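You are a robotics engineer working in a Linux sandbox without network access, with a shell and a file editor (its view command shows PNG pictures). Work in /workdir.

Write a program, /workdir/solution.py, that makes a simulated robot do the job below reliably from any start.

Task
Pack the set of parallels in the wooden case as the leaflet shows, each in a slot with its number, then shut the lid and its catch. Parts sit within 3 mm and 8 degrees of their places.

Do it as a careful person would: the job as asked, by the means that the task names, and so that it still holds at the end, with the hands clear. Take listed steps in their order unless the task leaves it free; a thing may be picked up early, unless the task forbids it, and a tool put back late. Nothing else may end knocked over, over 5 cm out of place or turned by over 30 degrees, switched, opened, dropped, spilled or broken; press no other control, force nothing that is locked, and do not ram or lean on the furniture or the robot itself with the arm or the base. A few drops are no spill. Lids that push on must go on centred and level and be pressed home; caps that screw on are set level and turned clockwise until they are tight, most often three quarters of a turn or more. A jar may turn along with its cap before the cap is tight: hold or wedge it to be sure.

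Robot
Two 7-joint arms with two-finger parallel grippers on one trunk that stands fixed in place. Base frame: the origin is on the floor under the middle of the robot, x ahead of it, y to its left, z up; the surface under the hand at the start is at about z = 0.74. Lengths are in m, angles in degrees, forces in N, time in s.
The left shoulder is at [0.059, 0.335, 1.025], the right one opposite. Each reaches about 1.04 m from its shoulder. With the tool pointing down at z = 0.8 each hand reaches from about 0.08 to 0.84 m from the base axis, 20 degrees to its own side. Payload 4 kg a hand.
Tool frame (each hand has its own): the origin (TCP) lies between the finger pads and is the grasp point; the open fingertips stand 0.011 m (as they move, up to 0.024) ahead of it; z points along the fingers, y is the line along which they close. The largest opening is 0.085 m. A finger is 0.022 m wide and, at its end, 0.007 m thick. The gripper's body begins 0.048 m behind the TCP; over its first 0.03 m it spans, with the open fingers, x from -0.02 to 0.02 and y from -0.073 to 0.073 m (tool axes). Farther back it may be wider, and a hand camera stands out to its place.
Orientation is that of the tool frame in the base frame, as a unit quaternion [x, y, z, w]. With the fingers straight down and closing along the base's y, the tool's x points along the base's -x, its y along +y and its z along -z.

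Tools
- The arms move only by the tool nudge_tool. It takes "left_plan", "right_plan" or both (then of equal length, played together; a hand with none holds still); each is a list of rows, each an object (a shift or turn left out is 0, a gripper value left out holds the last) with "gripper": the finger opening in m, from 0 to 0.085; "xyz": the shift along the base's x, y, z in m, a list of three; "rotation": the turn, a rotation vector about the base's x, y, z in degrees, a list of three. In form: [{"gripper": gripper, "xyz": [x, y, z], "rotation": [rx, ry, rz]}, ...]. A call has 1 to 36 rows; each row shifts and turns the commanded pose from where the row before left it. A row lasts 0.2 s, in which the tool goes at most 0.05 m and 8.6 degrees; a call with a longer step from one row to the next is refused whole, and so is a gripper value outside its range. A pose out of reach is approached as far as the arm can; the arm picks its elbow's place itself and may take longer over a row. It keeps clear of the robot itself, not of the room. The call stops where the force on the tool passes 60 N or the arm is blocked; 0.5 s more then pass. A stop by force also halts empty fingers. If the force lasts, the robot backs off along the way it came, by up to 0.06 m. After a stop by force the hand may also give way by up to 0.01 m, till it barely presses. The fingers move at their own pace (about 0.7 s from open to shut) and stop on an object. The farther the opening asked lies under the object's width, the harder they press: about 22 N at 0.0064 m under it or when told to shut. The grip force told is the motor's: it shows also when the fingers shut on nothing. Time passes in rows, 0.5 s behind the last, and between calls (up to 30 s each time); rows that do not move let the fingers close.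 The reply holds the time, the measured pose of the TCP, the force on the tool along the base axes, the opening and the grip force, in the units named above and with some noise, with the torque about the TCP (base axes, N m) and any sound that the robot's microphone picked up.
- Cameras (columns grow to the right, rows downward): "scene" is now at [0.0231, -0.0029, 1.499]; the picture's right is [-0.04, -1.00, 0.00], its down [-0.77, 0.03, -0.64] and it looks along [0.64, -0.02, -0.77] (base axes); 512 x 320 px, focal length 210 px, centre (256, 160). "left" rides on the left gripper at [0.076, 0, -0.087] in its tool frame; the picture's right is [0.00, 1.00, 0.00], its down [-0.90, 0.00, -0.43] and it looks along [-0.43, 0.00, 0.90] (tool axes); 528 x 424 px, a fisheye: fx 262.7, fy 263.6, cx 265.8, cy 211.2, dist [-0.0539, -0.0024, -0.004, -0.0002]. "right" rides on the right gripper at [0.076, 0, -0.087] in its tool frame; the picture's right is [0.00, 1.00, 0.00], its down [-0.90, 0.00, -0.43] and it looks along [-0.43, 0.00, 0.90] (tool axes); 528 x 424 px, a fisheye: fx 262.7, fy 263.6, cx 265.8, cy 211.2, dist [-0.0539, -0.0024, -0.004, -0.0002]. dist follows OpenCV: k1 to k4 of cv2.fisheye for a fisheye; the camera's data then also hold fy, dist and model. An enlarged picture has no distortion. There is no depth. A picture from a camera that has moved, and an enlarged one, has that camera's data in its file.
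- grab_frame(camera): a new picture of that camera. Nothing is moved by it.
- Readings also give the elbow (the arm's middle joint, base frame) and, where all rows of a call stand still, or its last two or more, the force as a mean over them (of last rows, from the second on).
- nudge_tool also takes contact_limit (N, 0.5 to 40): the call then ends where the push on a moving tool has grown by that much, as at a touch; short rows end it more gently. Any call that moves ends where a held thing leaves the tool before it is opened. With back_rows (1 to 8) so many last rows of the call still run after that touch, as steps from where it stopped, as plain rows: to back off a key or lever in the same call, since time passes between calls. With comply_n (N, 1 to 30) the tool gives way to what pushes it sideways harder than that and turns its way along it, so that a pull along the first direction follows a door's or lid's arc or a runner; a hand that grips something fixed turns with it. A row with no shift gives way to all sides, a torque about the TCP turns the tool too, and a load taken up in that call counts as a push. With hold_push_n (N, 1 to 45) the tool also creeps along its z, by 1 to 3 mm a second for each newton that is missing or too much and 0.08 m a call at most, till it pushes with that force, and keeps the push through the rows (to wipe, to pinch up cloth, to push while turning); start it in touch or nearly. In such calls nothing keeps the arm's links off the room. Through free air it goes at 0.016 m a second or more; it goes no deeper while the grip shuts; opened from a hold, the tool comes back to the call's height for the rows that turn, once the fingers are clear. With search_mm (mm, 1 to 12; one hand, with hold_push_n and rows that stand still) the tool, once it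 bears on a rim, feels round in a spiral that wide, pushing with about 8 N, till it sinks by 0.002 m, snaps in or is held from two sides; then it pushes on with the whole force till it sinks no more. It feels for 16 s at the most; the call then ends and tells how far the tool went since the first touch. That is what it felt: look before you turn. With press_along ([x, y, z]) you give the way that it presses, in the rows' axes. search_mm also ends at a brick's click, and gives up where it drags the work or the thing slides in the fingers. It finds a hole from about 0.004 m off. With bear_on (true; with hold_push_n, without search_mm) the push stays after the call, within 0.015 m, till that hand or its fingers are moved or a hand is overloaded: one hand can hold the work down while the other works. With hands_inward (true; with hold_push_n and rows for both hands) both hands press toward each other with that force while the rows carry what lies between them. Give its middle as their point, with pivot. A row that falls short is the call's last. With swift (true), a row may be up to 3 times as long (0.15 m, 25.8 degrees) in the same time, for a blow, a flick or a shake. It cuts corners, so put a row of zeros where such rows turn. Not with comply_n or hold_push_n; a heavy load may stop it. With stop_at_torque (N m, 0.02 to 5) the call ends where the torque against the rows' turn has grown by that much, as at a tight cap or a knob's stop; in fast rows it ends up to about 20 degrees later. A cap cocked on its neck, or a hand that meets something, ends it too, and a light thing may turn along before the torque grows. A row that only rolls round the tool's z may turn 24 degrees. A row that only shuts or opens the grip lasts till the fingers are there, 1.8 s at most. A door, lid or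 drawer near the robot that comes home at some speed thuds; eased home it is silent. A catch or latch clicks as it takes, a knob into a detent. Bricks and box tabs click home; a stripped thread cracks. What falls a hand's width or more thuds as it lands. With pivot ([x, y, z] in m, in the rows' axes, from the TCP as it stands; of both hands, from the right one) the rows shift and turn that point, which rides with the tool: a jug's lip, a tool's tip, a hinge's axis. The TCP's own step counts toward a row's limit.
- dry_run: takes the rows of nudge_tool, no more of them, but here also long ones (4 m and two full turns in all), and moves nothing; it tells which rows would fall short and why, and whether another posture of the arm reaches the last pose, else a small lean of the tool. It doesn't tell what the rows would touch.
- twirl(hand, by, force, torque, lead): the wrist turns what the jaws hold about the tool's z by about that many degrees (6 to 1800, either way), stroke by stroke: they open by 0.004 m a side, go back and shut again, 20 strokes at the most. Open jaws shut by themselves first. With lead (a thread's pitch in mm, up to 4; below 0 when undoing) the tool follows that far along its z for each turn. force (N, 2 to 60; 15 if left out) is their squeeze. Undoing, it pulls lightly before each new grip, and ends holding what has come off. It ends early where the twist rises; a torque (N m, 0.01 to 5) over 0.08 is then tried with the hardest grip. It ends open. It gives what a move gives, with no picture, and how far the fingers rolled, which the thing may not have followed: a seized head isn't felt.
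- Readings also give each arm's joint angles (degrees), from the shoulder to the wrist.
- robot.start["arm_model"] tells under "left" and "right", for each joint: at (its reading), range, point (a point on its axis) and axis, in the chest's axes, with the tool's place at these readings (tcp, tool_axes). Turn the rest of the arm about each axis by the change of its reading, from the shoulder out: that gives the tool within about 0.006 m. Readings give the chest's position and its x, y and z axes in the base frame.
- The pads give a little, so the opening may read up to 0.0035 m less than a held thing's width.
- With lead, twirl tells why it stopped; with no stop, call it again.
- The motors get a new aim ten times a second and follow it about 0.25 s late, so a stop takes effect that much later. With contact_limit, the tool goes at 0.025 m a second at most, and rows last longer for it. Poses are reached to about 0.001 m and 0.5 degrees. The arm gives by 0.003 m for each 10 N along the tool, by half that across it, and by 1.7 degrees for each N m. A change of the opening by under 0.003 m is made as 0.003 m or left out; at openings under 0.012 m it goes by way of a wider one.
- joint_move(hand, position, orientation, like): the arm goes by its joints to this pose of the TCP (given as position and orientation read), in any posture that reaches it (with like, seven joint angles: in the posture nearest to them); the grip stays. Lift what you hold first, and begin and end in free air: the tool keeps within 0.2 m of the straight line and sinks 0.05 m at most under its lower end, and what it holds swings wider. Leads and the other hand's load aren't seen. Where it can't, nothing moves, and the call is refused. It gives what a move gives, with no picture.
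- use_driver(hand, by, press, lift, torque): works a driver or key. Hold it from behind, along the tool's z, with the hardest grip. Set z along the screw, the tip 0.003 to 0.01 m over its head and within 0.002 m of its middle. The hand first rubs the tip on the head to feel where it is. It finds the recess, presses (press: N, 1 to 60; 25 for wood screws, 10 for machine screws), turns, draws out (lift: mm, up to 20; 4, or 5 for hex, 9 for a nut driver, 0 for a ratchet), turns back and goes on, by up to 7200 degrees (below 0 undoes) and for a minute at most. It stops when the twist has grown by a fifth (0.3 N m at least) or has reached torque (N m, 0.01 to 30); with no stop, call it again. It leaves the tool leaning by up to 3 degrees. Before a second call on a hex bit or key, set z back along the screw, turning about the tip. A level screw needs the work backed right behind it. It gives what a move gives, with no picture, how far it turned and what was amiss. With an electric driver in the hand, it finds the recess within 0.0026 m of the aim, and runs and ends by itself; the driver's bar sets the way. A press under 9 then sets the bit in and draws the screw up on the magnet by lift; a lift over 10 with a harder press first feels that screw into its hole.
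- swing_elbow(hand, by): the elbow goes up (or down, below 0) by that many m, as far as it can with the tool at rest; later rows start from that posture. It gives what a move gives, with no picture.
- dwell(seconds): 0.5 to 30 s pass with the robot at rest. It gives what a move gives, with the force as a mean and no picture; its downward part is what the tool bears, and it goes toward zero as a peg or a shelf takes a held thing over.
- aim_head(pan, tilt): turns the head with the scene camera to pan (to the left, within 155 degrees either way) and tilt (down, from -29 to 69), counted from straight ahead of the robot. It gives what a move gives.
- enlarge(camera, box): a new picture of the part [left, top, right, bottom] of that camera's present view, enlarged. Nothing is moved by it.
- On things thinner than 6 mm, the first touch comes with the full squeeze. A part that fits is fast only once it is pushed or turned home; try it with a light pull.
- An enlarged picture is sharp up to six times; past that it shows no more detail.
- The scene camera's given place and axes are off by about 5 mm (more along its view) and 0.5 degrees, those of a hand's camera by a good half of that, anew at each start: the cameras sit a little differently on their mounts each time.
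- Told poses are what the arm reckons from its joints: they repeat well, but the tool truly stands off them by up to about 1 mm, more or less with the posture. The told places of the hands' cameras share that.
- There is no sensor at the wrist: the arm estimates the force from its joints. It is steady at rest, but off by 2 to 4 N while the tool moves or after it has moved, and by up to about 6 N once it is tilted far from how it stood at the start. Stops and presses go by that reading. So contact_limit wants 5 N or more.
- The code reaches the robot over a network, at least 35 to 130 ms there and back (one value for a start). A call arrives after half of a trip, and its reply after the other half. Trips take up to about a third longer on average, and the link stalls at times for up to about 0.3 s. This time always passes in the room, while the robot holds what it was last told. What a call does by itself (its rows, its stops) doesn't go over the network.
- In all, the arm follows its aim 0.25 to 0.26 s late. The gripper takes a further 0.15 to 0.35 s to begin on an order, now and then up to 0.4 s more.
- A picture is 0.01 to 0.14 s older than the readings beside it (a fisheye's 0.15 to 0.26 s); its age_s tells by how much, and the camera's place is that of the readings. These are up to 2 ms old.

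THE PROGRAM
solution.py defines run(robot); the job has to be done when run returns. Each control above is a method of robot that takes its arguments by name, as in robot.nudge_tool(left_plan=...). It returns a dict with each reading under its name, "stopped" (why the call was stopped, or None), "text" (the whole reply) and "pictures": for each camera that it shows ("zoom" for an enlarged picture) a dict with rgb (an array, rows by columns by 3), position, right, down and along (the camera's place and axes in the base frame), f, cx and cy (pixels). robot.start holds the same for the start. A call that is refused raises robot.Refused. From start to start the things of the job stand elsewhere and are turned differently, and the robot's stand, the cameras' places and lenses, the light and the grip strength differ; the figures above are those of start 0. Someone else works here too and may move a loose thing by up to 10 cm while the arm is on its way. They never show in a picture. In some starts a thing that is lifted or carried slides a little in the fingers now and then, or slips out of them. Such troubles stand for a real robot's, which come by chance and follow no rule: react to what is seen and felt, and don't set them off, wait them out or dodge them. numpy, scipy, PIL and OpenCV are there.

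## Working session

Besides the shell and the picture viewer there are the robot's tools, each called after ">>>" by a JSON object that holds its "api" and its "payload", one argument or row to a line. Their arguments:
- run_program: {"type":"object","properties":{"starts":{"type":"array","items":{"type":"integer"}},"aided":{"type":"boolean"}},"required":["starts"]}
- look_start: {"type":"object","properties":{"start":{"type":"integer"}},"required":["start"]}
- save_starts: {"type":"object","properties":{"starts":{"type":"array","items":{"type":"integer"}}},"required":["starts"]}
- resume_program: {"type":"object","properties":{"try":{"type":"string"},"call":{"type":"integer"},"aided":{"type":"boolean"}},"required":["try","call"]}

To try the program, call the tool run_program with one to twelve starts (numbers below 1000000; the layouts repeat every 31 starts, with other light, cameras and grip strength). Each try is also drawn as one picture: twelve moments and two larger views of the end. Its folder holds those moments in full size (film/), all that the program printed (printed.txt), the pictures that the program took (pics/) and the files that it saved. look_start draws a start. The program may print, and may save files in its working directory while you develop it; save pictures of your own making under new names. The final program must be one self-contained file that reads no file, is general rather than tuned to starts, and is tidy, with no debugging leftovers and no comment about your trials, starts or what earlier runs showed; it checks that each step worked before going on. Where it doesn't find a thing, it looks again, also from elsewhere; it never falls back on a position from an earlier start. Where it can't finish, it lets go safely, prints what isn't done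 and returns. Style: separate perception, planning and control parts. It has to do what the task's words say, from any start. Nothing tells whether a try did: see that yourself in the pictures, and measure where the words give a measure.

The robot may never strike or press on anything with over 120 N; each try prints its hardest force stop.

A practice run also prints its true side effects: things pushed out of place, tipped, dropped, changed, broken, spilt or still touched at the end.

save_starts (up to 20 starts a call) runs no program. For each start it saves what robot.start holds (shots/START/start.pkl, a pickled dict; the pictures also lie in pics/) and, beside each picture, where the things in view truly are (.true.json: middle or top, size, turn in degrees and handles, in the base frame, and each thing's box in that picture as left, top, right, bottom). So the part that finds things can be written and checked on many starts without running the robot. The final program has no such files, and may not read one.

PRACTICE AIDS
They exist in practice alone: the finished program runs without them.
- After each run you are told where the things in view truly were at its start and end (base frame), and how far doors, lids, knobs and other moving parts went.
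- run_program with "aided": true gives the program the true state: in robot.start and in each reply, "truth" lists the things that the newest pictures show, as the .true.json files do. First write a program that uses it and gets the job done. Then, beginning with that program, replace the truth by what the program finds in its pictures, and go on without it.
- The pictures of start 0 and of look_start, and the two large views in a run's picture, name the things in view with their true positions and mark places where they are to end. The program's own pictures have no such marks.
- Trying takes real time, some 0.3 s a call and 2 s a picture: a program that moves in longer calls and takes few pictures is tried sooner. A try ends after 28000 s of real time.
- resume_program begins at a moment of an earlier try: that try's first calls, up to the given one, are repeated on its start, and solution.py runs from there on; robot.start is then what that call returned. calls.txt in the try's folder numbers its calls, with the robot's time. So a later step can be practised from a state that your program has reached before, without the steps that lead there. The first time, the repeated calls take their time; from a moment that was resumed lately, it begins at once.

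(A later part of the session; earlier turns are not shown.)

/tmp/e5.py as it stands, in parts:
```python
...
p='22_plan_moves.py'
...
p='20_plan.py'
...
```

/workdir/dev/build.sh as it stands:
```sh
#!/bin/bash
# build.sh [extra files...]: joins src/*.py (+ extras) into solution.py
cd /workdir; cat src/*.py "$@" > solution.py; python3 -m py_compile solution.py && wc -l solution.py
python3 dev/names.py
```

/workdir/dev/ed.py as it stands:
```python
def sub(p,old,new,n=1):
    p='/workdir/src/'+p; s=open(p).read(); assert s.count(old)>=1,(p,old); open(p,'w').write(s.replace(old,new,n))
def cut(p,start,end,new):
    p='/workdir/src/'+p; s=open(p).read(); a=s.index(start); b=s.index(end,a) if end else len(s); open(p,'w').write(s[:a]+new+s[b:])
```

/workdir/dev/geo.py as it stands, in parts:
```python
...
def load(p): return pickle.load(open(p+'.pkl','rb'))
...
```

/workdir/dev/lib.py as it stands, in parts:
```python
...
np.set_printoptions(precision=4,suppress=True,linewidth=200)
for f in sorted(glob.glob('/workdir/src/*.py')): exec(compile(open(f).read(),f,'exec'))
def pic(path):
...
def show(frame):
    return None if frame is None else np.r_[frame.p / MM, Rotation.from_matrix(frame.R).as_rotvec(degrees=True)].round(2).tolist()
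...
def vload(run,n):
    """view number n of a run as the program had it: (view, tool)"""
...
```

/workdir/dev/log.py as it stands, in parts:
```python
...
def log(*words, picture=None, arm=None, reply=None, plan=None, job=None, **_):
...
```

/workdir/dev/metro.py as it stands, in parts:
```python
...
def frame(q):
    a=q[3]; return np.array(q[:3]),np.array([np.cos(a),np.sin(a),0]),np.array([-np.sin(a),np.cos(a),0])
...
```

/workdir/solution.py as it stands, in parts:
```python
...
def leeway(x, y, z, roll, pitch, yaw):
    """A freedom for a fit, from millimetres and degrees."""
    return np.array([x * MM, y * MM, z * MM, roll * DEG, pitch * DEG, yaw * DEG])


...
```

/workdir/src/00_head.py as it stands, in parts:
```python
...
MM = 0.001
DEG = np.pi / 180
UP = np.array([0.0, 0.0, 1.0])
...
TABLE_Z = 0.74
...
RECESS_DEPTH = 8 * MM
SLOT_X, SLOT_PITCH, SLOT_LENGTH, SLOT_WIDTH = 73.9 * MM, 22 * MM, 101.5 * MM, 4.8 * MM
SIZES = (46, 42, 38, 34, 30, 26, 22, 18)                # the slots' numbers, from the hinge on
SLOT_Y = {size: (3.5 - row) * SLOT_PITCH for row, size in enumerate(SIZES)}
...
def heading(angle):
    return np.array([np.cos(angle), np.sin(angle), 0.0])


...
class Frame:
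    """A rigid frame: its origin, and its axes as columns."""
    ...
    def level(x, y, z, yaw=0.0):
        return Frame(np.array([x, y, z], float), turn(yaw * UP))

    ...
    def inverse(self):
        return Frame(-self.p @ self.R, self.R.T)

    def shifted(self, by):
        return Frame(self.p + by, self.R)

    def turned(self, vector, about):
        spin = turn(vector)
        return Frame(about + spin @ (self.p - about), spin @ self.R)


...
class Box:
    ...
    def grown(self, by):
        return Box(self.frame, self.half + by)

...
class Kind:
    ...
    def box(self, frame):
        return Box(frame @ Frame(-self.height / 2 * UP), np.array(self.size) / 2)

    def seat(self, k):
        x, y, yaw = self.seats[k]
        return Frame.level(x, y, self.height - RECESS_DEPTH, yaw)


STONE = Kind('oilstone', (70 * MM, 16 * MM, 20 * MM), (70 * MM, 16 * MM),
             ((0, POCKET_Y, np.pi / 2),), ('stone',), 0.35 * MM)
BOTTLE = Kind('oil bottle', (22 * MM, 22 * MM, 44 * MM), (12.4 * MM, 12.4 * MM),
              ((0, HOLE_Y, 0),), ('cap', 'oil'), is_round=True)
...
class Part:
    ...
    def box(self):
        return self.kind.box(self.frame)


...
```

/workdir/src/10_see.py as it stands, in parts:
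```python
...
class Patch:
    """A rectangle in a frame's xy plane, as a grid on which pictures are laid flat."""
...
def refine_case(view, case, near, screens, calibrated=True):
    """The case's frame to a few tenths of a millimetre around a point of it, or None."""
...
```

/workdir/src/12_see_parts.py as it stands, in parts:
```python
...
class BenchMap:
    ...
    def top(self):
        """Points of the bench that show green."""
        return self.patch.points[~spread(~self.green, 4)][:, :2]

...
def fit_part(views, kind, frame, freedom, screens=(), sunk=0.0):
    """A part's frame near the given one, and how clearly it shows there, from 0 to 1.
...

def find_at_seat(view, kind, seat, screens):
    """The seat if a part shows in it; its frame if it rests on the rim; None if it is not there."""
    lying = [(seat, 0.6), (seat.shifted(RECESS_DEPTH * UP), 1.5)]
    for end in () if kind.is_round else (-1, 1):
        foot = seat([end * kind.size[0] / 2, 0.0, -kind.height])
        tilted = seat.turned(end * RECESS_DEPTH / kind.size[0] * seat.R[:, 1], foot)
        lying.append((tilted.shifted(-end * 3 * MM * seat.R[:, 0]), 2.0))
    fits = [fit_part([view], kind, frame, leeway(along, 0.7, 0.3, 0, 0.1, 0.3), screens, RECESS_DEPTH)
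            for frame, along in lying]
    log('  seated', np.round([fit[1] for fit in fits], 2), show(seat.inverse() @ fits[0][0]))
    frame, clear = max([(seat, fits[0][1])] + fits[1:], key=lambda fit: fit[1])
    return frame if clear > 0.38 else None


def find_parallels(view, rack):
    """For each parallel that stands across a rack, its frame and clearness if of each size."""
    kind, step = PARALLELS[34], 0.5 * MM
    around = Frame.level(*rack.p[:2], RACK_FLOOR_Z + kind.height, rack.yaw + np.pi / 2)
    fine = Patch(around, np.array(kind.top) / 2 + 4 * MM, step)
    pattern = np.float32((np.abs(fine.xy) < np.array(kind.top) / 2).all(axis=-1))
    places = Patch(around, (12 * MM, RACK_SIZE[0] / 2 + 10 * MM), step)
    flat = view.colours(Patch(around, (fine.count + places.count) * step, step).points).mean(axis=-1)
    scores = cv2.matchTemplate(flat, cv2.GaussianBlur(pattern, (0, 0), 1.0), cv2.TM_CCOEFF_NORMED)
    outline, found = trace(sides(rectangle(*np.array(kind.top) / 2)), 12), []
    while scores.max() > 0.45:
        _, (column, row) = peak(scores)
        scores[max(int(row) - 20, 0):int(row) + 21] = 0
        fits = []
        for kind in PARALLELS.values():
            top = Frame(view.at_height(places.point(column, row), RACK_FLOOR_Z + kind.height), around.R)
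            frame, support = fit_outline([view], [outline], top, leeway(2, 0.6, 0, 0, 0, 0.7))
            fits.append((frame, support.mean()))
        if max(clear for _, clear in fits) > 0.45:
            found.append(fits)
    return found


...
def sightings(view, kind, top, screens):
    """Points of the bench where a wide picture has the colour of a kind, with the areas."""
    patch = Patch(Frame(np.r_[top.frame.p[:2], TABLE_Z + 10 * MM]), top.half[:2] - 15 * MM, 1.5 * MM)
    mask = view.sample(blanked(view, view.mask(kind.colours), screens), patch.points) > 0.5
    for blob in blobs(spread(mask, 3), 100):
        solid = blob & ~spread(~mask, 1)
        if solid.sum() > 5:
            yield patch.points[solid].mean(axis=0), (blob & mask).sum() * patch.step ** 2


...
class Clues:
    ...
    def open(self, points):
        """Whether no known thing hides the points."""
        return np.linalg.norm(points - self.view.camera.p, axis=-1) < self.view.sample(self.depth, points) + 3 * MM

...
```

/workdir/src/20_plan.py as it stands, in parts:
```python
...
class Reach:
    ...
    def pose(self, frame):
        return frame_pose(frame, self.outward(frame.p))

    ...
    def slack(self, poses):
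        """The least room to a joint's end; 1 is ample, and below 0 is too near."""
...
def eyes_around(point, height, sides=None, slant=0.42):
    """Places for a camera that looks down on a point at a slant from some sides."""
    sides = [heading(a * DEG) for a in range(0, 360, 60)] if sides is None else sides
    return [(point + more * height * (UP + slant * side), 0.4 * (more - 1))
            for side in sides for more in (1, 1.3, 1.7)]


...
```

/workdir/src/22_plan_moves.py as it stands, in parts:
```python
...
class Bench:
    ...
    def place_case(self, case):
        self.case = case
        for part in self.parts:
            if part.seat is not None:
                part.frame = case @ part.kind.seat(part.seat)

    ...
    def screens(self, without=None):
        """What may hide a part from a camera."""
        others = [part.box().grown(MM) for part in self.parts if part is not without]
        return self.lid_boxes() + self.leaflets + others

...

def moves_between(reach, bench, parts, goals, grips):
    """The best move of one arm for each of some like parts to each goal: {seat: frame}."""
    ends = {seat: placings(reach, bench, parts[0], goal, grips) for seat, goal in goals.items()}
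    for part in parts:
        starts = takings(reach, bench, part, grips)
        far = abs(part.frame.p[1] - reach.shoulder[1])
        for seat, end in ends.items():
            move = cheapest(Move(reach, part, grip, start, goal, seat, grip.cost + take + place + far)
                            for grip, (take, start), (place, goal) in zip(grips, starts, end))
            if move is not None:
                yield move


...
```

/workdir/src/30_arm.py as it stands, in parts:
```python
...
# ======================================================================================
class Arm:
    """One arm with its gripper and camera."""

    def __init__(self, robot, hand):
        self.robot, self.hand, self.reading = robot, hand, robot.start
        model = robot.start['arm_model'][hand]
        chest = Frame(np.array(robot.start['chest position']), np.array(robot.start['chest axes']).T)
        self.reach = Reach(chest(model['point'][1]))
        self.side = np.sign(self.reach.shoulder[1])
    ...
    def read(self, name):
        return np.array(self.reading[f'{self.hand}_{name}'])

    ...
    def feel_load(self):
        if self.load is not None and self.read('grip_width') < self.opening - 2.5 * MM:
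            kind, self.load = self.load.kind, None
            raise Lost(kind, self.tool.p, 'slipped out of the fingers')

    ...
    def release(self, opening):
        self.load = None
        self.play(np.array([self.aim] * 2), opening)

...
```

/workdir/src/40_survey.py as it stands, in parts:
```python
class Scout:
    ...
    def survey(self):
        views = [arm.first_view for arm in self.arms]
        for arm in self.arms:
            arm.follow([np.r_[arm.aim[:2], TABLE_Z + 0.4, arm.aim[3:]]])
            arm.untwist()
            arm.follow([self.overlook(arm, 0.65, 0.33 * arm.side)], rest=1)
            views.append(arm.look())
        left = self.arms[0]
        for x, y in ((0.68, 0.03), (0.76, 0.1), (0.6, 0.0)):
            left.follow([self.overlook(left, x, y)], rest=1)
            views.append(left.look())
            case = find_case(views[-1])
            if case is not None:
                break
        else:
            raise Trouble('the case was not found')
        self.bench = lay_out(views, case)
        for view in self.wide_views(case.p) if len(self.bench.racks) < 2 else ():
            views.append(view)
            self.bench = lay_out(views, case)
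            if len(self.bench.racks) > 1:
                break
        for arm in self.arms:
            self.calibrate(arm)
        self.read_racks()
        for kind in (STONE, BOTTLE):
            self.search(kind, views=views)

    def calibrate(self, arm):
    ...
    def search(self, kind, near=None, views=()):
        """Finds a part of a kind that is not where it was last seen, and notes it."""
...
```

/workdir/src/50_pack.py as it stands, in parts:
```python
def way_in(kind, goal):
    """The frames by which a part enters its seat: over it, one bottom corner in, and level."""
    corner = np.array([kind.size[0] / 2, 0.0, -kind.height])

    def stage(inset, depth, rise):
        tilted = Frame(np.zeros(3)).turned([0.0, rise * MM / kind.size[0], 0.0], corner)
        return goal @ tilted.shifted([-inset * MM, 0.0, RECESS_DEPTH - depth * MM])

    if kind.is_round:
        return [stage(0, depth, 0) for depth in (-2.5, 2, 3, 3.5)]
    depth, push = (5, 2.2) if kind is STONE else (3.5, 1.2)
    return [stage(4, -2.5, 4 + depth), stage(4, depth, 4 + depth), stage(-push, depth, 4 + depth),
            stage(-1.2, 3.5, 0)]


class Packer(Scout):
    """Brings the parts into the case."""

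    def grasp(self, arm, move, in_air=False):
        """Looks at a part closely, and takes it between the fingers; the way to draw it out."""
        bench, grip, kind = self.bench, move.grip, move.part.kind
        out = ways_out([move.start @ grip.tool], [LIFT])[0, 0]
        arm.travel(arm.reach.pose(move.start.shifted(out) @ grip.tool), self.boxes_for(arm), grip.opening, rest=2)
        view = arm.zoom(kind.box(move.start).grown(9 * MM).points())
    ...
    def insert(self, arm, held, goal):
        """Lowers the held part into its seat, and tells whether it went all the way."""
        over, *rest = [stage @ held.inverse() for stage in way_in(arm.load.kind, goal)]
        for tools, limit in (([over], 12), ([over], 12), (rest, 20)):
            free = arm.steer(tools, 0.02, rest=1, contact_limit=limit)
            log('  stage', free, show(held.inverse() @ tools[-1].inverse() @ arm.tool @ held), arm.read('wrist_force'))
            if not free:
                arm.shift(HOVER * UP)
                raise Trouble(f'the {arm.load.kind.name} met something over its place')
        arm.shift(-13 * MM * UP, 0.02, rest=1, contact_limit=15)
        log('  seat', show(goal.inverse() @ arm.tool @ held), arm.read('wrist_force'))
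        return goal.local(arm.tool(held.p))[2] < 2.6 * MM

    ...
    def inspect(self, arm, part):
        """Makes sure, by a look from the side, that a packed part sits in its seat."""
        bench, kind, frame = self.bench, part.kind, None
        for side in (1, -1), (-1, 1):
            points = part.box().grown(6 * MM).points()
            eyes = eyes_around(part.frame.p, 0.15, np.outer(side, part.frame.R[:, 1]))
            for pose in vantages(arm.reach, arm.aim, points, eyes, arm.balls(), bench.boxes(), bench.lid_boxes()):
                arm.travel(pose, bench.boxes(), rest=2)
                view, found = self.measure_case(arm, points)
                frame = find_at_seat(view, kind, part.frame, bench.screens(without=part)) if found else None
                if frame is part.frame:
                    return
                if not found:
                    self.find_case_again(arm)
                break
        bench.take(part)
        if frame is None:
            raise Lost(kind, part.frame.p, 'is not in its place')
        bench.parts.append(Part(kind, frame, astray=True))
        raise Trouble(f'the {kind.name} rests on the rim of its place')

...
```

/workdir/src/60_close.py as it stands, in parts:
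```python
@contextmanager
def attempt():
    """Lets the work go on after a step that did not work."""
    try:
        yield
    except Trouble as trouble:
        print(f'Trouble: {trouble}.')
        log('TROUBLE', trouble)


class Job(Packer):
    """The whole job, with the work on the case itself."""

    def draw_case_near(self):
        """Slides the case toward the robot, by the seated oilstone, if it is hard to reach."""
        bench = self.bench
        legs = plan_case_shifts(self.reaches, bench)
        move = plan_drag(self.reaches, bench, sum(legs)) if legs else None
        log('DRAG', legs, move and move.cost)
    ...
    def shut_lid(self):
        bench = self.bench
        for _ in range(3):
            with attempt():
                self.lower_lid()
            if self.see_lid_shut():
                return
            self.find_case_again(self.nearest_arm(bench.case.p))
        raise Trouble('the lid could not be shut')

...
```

```bash
cd /workdir; rm -rf old_src_026; cp -r src old_src_026; cat > /tmp/e1.py <<'EOF'
exec(open('/workdir/dev/ed.py').read())
# A: sightings reach over the front and back edges
sub('12_see_parts.py','''    patch = Patch(Frame(np.r_[top.frame.p[:2], TABLE_Z + 10 * MM]), top.half[:2] - 15 * MM, 1.5 * MM)
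''','''    beyond = np.array([-15 if 'steel' in kind.colours else 45, -15]) * MM    # the floor is grey too
    height = kind.height / 2 if kind.is_round else 10 * MM
    patch = Patch(Frame(np.r_[top.frame.p[:2], TABLE_Z + height]), top.half[:2] + beyond, 1.5 * MM)
''')
# B
sub('40_survey.py','''            self.search(kind, views=views)
''','''            with attempt():
                self.search(kind, views=views)
''')
cut('60_close.py','@contextmanager','class Job','')
sub('30_arm.py','class Arm:','''@contextmanager
def attempt():
    """Lets the work go on after a step that did not work."""
    try:
        yield
    except Trouble as trouble:
        print(f'Trouble: {trouble}.')
        log('TROUBLE', trouble)


class Arm:''')
# C
sub('00_head.py','SIZES = (46,','''SLOT_LEAN = 7 * DEG                                     # how far a parallel can lean in its slot
SIZES = (46,''')
sub('12_see_parts.py','''"""The seat if a part shows in it; its frame if it rests on the rim; None if it is not there."""''',
 '''"""The seat if a part shows upright in it; its frame if it leans or is on the rim; else None."""''')
sub('12_see_parts.py','''        lying.append((tilted.shifted(-end * 3 * MM * seat.R[:, 0]), 2.0))
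''','''        lying.append((tilted.shifted(-end * 3 * MM * seat.R[:, 0]), 2.0))
        if kind.height * np.tan(SLOT_LEAN) > kind.size[1]:
            lying.append((seat.turned(end * SLOT_LEAN * seat.R[:, 0], foot + 3 * MM * UP), 0.6))
''')
sub('50_pack.py',"rests on the rim of its place","does not sit right in its place")
# D
sub('50_pack.py','''        for side in (1, -1), (-1, 1):
            points = part.box().grown(6 * MM).points()
            eyes = eyes_around(part.frame.p, 0.15, np.outer(side, part.frame.R[:, 1]))
''','''        for sides in (90, -90), (45, -45, 135, -135):
            points = part.box().grown(6 * MM).points()
            eyes = eyes_around(part.frame.p, 0.15, [heading(part.frame.yaw + a * DEG) for a in sides])
''')
# E
cut('50_pack.py','def way_in','class Packer','')
sub('22_plan_moves.py','def moves_between(','''def way_in(kind, goal, end):
    """The frames by which a part enters its seat: over it, the corner at one end in, and level."""
    corner = np.array([end * kind.size[0] / 2, 0.0, -kind.height])

    def stage(inset, depth, rise):
        tilted = Frame(np.zeros(3)).turned([0.0, end * rise * MM / kind.size[0], 0.0], corner)
        return goal @ tilted.shifted([-end * inset * MM, 0.0, RECESS_DEPTH - depth * MM])

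    if kind.is_round:
        return [stage(0, depth, 0) for depth in (-2.5, 2, 3, 3.5)]
    depth, push = (5, 2.2) if kind is STONE else (3.5, 1.2)
    return [stage(4, -2.5, 4 + depth), stage(4, depth, 4 + depth), stage(-push, depth, 4 + depth),
            stage(-1.2, 3.5, 0)]


def plan_insertion(reach, kind, goal, held):
    """The tool's frames on a held part's way in, by an end for which the arm has the range."""
    ways = [[stage @ held.inverse() for stage in way_in(kind, goal, end)] for end in (1, -1)]
    return max(ways, key=lambda tools: min(*reach.slack([reach.pose(tool) for tool in tools]), 0.3))


def moves_between(''')
sub('50_pack.py','over, *rest = [stage @ held.inverse() for stage in way_in(arm.load.kind, goal)]','over, *rest = plan_insertion(arm.reach, arm.load.kind, goal, held)')
# F
sub('30_arm.py','''            kind, self.load = self.load.kind, None
''','''            kind = self.load.kind
            self.release(self.opening + 3 * MM)
''')
EOF
python3 /tmp/e1.py; dev/build.sh dev/log.py
cat > /tmp/t40.py <<'EOF'
exec(open('/workdir/dev/lib.py').read())
import re
# sightings on start 90 and the other survey views
for run in sorted(glob.glob('/workdir/runs/02[26]_*')):
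    run=run.split('/')[-1]
    b=vload(run,9)[0].bench
    if b is None: continue
    b=vload(run,10)[0].bench
    vs=[1,2,3]+(list(range(14,22)) if run.endswith('90') else [])
    for kind in (STONE,BOTTLE):
        b.parts=[p for p in b.parts if p.kind not in (STONE,BOTTLE)]
        print(run,kind.name,[(n,p[:2].round(3).tolist(),round(a*1e6)) for n in vs for p,a in sightings(vload(run,n)[0],kind,b.top,b.screens())])
EOF
OMP_NUM_THREADS=1 python3 /tmp/t40.py | cut -c1-260
```

```text
2595 solution.py
ATTR? arm shape 1087
022_start63 oilstone [(1, [0.597, -0.391], 909), (1, [0.609, 0.413], 128), (2, [0.592, -0.397], 992), (2, [0.602, 0.456], 223), (3, [0.595, -0.395], 1346), (3, [0.606, 0.424], 153)]
022_start63 oil bottle [(1, [0.608, 0.417], 124), (3, [0.607, 0.425], 164)]
022_start64 oilstone [(1, [0.624, -0.366], 929), (2, [0.62, -0.357], 846), (3, [0.623, -0.363], 1359), (3, [0.633, 0.422], 128)]
022_start64 oil bottle [(1, [0.637, 0.402], 166), (3, [0.634, 0.421], 189)]
022_start65 oilstone [(1, [0.518, -0.34], 166), (1, [0.492, -0.323], 194), (2, [0.502, -0.337], 711), (3, [0.507, -0.337], 904)]
022_start65 oil bottle []
022_start66 oilstone []
022_start66 oil bottle [(1, [0.576, 0.156], 212)]
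022_start68 oilstone [(2, [0.651, -0.362], 529), (3, [0.65, -0.357], 673)]
022_start68 oil bottle [(1, [0.449, 0.451], 214)]
022_start70 oilstone [(1, [0.852, -0.345], 740), (2, [0.852, -0.354], 563), (3, [0.85, -0.342], 1094), (3, [0.442, 0.109], 122)]
022_start70 oil bottle [(3, [0.441, 0.11], 182)]
022_start71 oilstone [(2, [0.824, -0.281], 976), (3, [0.828, -0.289], 920)]
022_start71 oil bottle [(1, [0.579, 0.501], 196)]
022_start72 oilstone [(2, [0.507, -0.347], 857), (2, [0.462, 0.19], 126), (3, [0.512, -0.356], 659)]
022_start72 oil bottle [(2, [0.466, 0.184], 158)]
026_start73 oilstone [(2, [0.515, -0.299], 824), (2, [0.663, 0.239], 169), (3, [0.664, 0.229], 97)]
026_start73 oil bottle [(1, [0.664, 0.218], 146), (2, [0.663, 0.239], 169), (3, [0.664, 0.23], 189)]
026_start74 oilstone [(1, [0.658, -0.351], 90), (1, [0.628, -0.346], 238), (1, [0.506, 0.179], 90), (2, [0.628, -0.34], 688), (3, [0.633, -0.343], 1312)]
026_start74 oil bottle []
026_start75 oilstone [(2, [0.476, -0.38], 904), (3, [0.47, -0.386], 1066), (3, [0.467, 0.081], 108)]
026_start75 oil bottle [(3, [0.464, 0.082], 146)]
026_start76 oilstone [(1, [0.672, -0.381], 932), (1, [0.497, 0.426], 112), (2, [0.675, -0.371], 844), (3, [0.676, -0.376], 1330), (3, [0.494, 0.439], 133)]
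026_start76 oil bottle [(1, [0.494, 0.428], 140), (2, [0.504, 0.446], 97), (3, [0.495, 0.44], 171)]
026_start77 oilstone [(1, [0.447, -0.214], 857), (1, [0.478, 0.458], 94), (3, [0.444, -0.195], 396), (3, [0.476, 0.476], 140)]
026_start77 oil bottle [(1, [0.461, -0.217], 227), (1, [0.478, 0.462], 182), (3, [0.478, 0.474], 160)]
026_start79 oilstone [(1, [0.63, -0.277], 232), (1, [0.665, -0.274], 189), (2, [0.649, -0.284], 875), (2, [0.48, 0.189], 178), (3, [0.649, -0.281], 1184)]
026_start79 oil bottle [(2, [0.484, 0.183], 140)]
026_start81 oilstone [(1, [0.767, -0.396], 796), (2, [0.747, 0.265], 112), (3, [0.767, -0.393], 1204)]
026_start81 oil bottle [(1, [0.751, 0.236], 176), (3, [0.748, 0.249], 220)]
026_start86 oilstone [(1, [0.493, -0.402], 853), (2, [0.498, -0.389], 889), (2, [0.479, 0.151], 176), (3, [0.496, -0.397], 1364)]
026_start86 oil bottle [(2, [0.478, 0.152], 155)]
026_start87 oilstone [(1, [0.86, -0.27], 1130), (1, [0.566, 0.48], 104), (2, [0.86, -0.262], 1064), (3, [0.863, -0.265], 1336), (3, [0.561, 0.498], 169)]
026_start87 oil bottle [(1, [0.563, 0.482], 169), (3, [0.563, 0.499], 187)]
026_start90 oilstone [(1, [0.491, -0.236], 853), (2, [0.494, -0.23], 1112), (14, [0.495, -0.229], 878), (15, [0.496, -0.232], 1046), (16, [0.494, -0.228], 1008), (18, [0.496, -0.229], 932), (18, [0.41, 0.176], 146), (19, [0.495, -0.228], 1206), (20, [0.496, -0
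026_start90 oil bottle [(18, [0.41, 0.175], 238), (20, [0.407, 0.144], 196)]
```

```bash
cd /workdir; cat > /tmp/t41.py <<'EOF'
exec(open('/workdir/dev/lib.py').read())
import re
OUT=[]
def log(*a,**k):
    if a and a[0]=='  seated': OUT.append(a[1])
for run in sorted(glob.glob('/workdir/runs/026_*'))[int(sys.argv[1])::2]:
    L=open(run+'/log.txt').read().split('\n'); run=run.split('/')[-1]
    for i,l in enumerate(L):
        m=re.match(r'\s*[\d.]+ v(\d+)   seated (\[.*?\])',l)
        if not m: continue
        n=int(m.group(1)); v=vload(run,n)[0]; b=v.bench; part=b.parts[-1]
        if part.kind.height<0.036 or part.kind.is_round: continue
        c=refine_case(v,b.case,part.frame.p,b.screens())
        if c is None: print(run,n,'nocase'); continue
        b.place_case(c)
        f=find_at_seat(v,part.kind,part.frame,b.screens(without=part))
        s=OUT[-1]
        if f is not part.frame or np.sort(s)[-2]>s[0]-0.12: print(run,n,part.kind.name,'was',m.group(2),'now',s, None if f is None else show(part.frame.inverse()@f),flush=True)
EOF
export OMP_NUM_THREADS=1; python3 /tmp/t41.py 0 > /tmp/o0 & python3 /tmp/t41.py 1 > /tmp/o1; wait; cat /tmp/o0 /tmp/o1
```

```text
026_start73 38 46 mm parallel was [0.31 0.27 0.37 0.29] now [0.31 0.27 0.37 0.24 0.29 0.64] [-0.39, -3.6, -0.34, 7.0, 0.0, 0.06]
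026_start73 39 46 mm parallel was [0.29 0.28 0.27 0.3 ] now [0.29 0.28 0.27 0.25 0.3  0.65] [-0.38, -3.45, -0.28, 7.0, 0.0, 0.05]
026_start75 41 42 mm parallel was [0.64 0.29 0.32 0.53] now [0.64 0.29 0.32 0.22 0.53 0.23] [0.0, 0.0, 0.0, 0.0, 0.0, 0.0]
026_start77 36 46 mm parallel was [0.59 0.38 0.33 0.29] now [0.59 0.38 0.33 0.33 0.29 0.59] [0.0, 0.0, 0.0, 0.0, 0.0, 0.0]
026_start77 44 42 mm parallel was [0.56 0.36 0.38 0.32] now [0.56 0.36 0.38 0.22 0.32 0.6 ] [-0.76, -2.89, -0.29, 7.0, 0.0, -0.0]
026_start81 35 46 mm parallel was [0.59 0.37 0.32 0.31] now [0.59 0.37 0.32 0.33 0.31 0.58] [0.0, 0.0, 0.0, 0.0, 0.0, 0.0]
026_start81 43 42 mm parallel was [0.63 0.28 0.51 0.52] now [0.63 0.28 0.51 0.32 0.52 0.31] [0.0, 0.0, 0.0, 0.0, 0.0, 0.0]
026_start81 47 38 mm parallel was [0.22 0.32 0.31 0.24] now [0.22 0.32 0.31 0.16 0.24 0.68] [0.68, -4.03, -0.26, 7.0, -0.01, -0.02]
026_start81 48 38 mm parallel was [0.22 0.32 0.25 0.25] now [0.22 0.32 0.25 0.16 0.25 0.69] [0.66, -4.02, -0.26, 7.0, -0.01, -0.04]
026_start74 41 42 mm parallel was [0.64 0.29 0.5  0.54] now [0.64 0.29 0.5  0.31 0.54 0.32] [0.0, 0.0, 0.0, 0.0, 0.0, 0.0]
026_start74 45 38 mm parallel was [0.65 0.44 0.41 0.55] now [0.65 0.44 0.41 0.27 0.55 0.21] [0.0, 0.0, 0.0, 0.0, 0.0, 0.0]
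026_start76 43 42 mm parallel was [0.63 0.29 0.47 0.53] now [0.63 0.29 0.47 0.28 0.53 0.29] [0.0, 0.0, 0.0, 0.0, 0.0, 0.0]
026_start86 37 42 mm parallel was [0.36 0.23 0.27 0.27] now [0.36 0.23 0.27 0.23 0.27 0.72] [0.43, -4.64, -0.38, 7.0, 0.0, 0.01]
026_start86 38 42 mm parallel was [0.36 0.23 0.27 0.27] now [0.36 0.23 0.27 0.23 0.27 0.72] [0.38, -4.64, -0.38, 7.0, 0.0, 0.02]
026_start86 53 42 mm parallel was [0.37 0.22 0.28 0.29] now [0.37 0.22 0.28 0.25 0.29 0.73] [0.49, -4.59, -0.3, 7.0, -0.0, 0.04]
026_start86 54 42 mm parallel was [0.37 0.22 0.28 0.27] now [0.37 0.22 0.28 0.23 0.27 0.73] [0.47, -4.61, -0.32, 7.0, 0.0, 0.04]
026_start86 66 38 mm parallel was [0.29 0.3  0.29 0.3 ] now [0.29 0.3  0.29 0.25 0.3  0.73] [0.4, -4.09, -0.32, 7.0, -0.0, -0.02]
026_start86 67 38 mm parallel was [0.29 0.29 0.28 0.3 ] now [0.29 0.29 0.28 0.25 0.3  0.73] [0.34, -4.12, -0.33, 7.0, 0.0, -0.01]
```

```bash
cd /workdir; cat > /tmp/e2.py <<'EOF'
exec(open('/workdir/dev/ed.py').read())
cut('12_see_parts.py','def find_at_seat','def find_parallels','''def find_at_seat(view, kind, seat, screens):
    """The seat if a part shows upright in it; its frame if it leans or is on the rim; else None."""
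    lying, fits = [(seat, 0.6, 0.0), (seat.shifted(RECESS_DEPTH * UP), 1.5, 0.0)], []
    for end in () if kind.is_round else (-1, 1):
        foot = seat([end * kind.size[0] / 2, 0.0, -kind.height])
        tilted = seat.turned(end * RECESS_DEPTH / kind.size[0] * seat.R[:, 1], foot)
        lying.append((tilted.shifted(-end * 3 * MM * seat.R[:, 0]), 2.0, 0.0))
        if kind.height * np.tan(SLOT_LEAN) > kind.size[1]:
            lying.append((seat.turned(end * SLOT_LEAN * seat.R[:, 0], foot + 3 * MM * UP), 0.6, 0.1))
    for frame, along, doubt in lying:
        freedom = leeway(along, 0.7, 0.3, 0, 0.1, 0.3)
        fitted, clear = fit_part([view], kind, frame, freedom, screens, RECESS_DEPTH)
        fits.append((clear - doubt, seat if frame is seat else fitted))
    log('  seated', np.round([fit[0] for fit in fits], 2))
    clear, frame = max(fits, key=lambda fit: fit[0])
    return frame if clear > 0.38 else None


''')
EOF
python3 /tmp/e2.py; dev/build.sh dev/log.py
cat > dev/final.py <<'EOF'
# final.py: joins src/*.py without the log(...) statements into final/solution.py and checks it
import ast,glob,os,re,sys
src=''.join(open(f).read() for f in sorted(glob.glob('/workdir/src/*.py')))
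t=ast.parse(src); drop=set()
for n in ast.walk(t):
    if isinstance(n,ast.Expr) and isinstance(n.value,ast.Call) and getattr(n.value.func,'id',None)=='log':
        drop|=set(range(n.lineno,n.end_lineno+1))
out='\n'.join(l for i,l in enumerate(src.split('\n'),1) if i not in drop).rstrip('\n')+'\n'
os.makedirs('/workdir/final',exist_ok=True); open('/workdir/final/solution.py','w').write(out)
t=ast.parse(out); L=out.split('\n'); print(len(L),'lines')
LIMIT=int(sys.argv[1]) if len(sys.argv)>1 else 110
for i,l in enumerate(L,1):
    if len(l)>LIMIT: print('LONG',i,len(l),l.strip()[:60])
    if l!=l.rstrip(): print('TRAIL',i)
if re.search(r'\blog\(|\bshow\(',re.sub(r'np\.log\(','',out)): print('LOG LEFT')
for f in ast.walk(t):
    if isinstance(f,ast.FunctionDef):
        st={n.id for n in ast.walk(f) if isinstance(n,ast.Name) and isinstance(n.ctx,ast.Store)}|{a.arg for a in f.args.args}
        ld={n.id for n in ast.walk(f) if isinstance(n,ast.Name) and isinstance(n.ctx,ast.Load)}
        if st-ld-{'_','self'}: print('UNUSED',f.name,st-ld-{'_','self'})
names={n.name for n in ast.walk(t) if isinstance(n,(ast.FunctionDef,ast.ClassDef))}|{n.id for s in t.body if isinstance(s,ast.Assign) for n in ast.walk(s) if isinstance(n,ast.Name) and isinstance(n.ctx,ast.Store)}|{(a.asname or a.name) for n in t.body if isinstance(n,(ast.Import,ast.ImportFrom)) for a in n.names}
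for name in sorted(names):
    if len(re.findall(r'\b'+name+r'\b',out))<2: print('unused',name)
EOF
python3 dev/final.py
```

```text
2597 solution.py
ATTR? arm shape 1089
2535 lines
LONG 767 116 columns, rows = view.project(points[self.open(points[None])[
LONG 773 115 return np.linalg.norm(points - self.view.camera.p, axis=-1) 
LONG 790 113 likely = (np.abs(middles[:, 2] - TABLE_Z - 0.055) < 0.055) &
LONG 804 115 if len(frames) < 24 and all(np.abs(frame.local(tips) * [0.04
LONG 819 115 inner = np.array(list(itertools.product(np.linspace(-0.9, 0.
LONG 825 119 clear, weight = clue.edges(middles[:, None] + local @ axes.t
LONG 838 118 middles = edge.p - np.einsum('nij,nj->ni', axes, np.repeat([
LONG 840 112 under, around = [gaps(points, boxes[:1] + [box for box in bo
LONG 871 117 ways = [UP] + ([unit(cap - body.mean(axis=0)), unit((cap - b
LONG 907 114 return np.mean([view.sample(view.mask(kind.colours), points)
LONG 940 113 for run in ((0,) if kind is STONE else (0, 2)) for edge in e
LONG 950 116 if rate > 0.2 and colour_share(views, kind, frame, screens) 
LONG 1119 115 usable[first:first + 40] &= reach.clearance(tries[first:firs
LONG 1182 121 nodes = [start, goal] + [pose for pose, free in zip(exits, r
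LONG 1187 125 for count, spread, heights in low + [(50, 0.1, (100, 180, 26
LONG 1218 117 eyes = [(eye, cost + lost.mean()) for (eye, cost), lost in z
LONG 1327 118 near = sum(weight * np.exp(-np.maximum(box.distance(points),
LONG 1458 112 pinches(face @ Frame.level(0, 0, 0, yaw), width, depth, lean
LONG 1601 115 able = [reach for reach in reaches if np.isfinite(min(cost f
LONG 1605 114 move = cheapest(m for reach in able for m in moves_between(r
LONG 1651 132 grips, plans = side_grips(part) + (end_grips(part.kind) if a
LONG 1654 112 for grip, (cost, start) in zip(grips, takings(giver, bench, 
LONG 1685 121 touches += [(eye - box.entry(eye, -UP) * UP, True, 1 - flatn
LONG 1687 112 tools, path = fingertips_at(point, way), np.linspace(0 * way
LONG 1701 111 return (all(box.distance(swept).min() > min(box.distance(poi
LONG 1785 122 axes = bench.case.R @ turn([lean, 0.0, 0.0]) @ turn([0.0, ti
LONG 1817 116 if legs is not None and is_workable(reaches, bench.with_case
LONG 1931 111 return self.play(np.array([frame_pose(f, self.aim[3]) + lag 
LONG 2144 123 for some in itertools.chain([views], ([view] for view in sel
LONG 2199 114 arm.travel(arm.reach.pose(move.start.shifted(out) @ grip.too
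LONG 2316 114 for pose in vantages(arm.reach, arm.aim, points, eyes, arm.b
unused __call__
unused __matmul__
```

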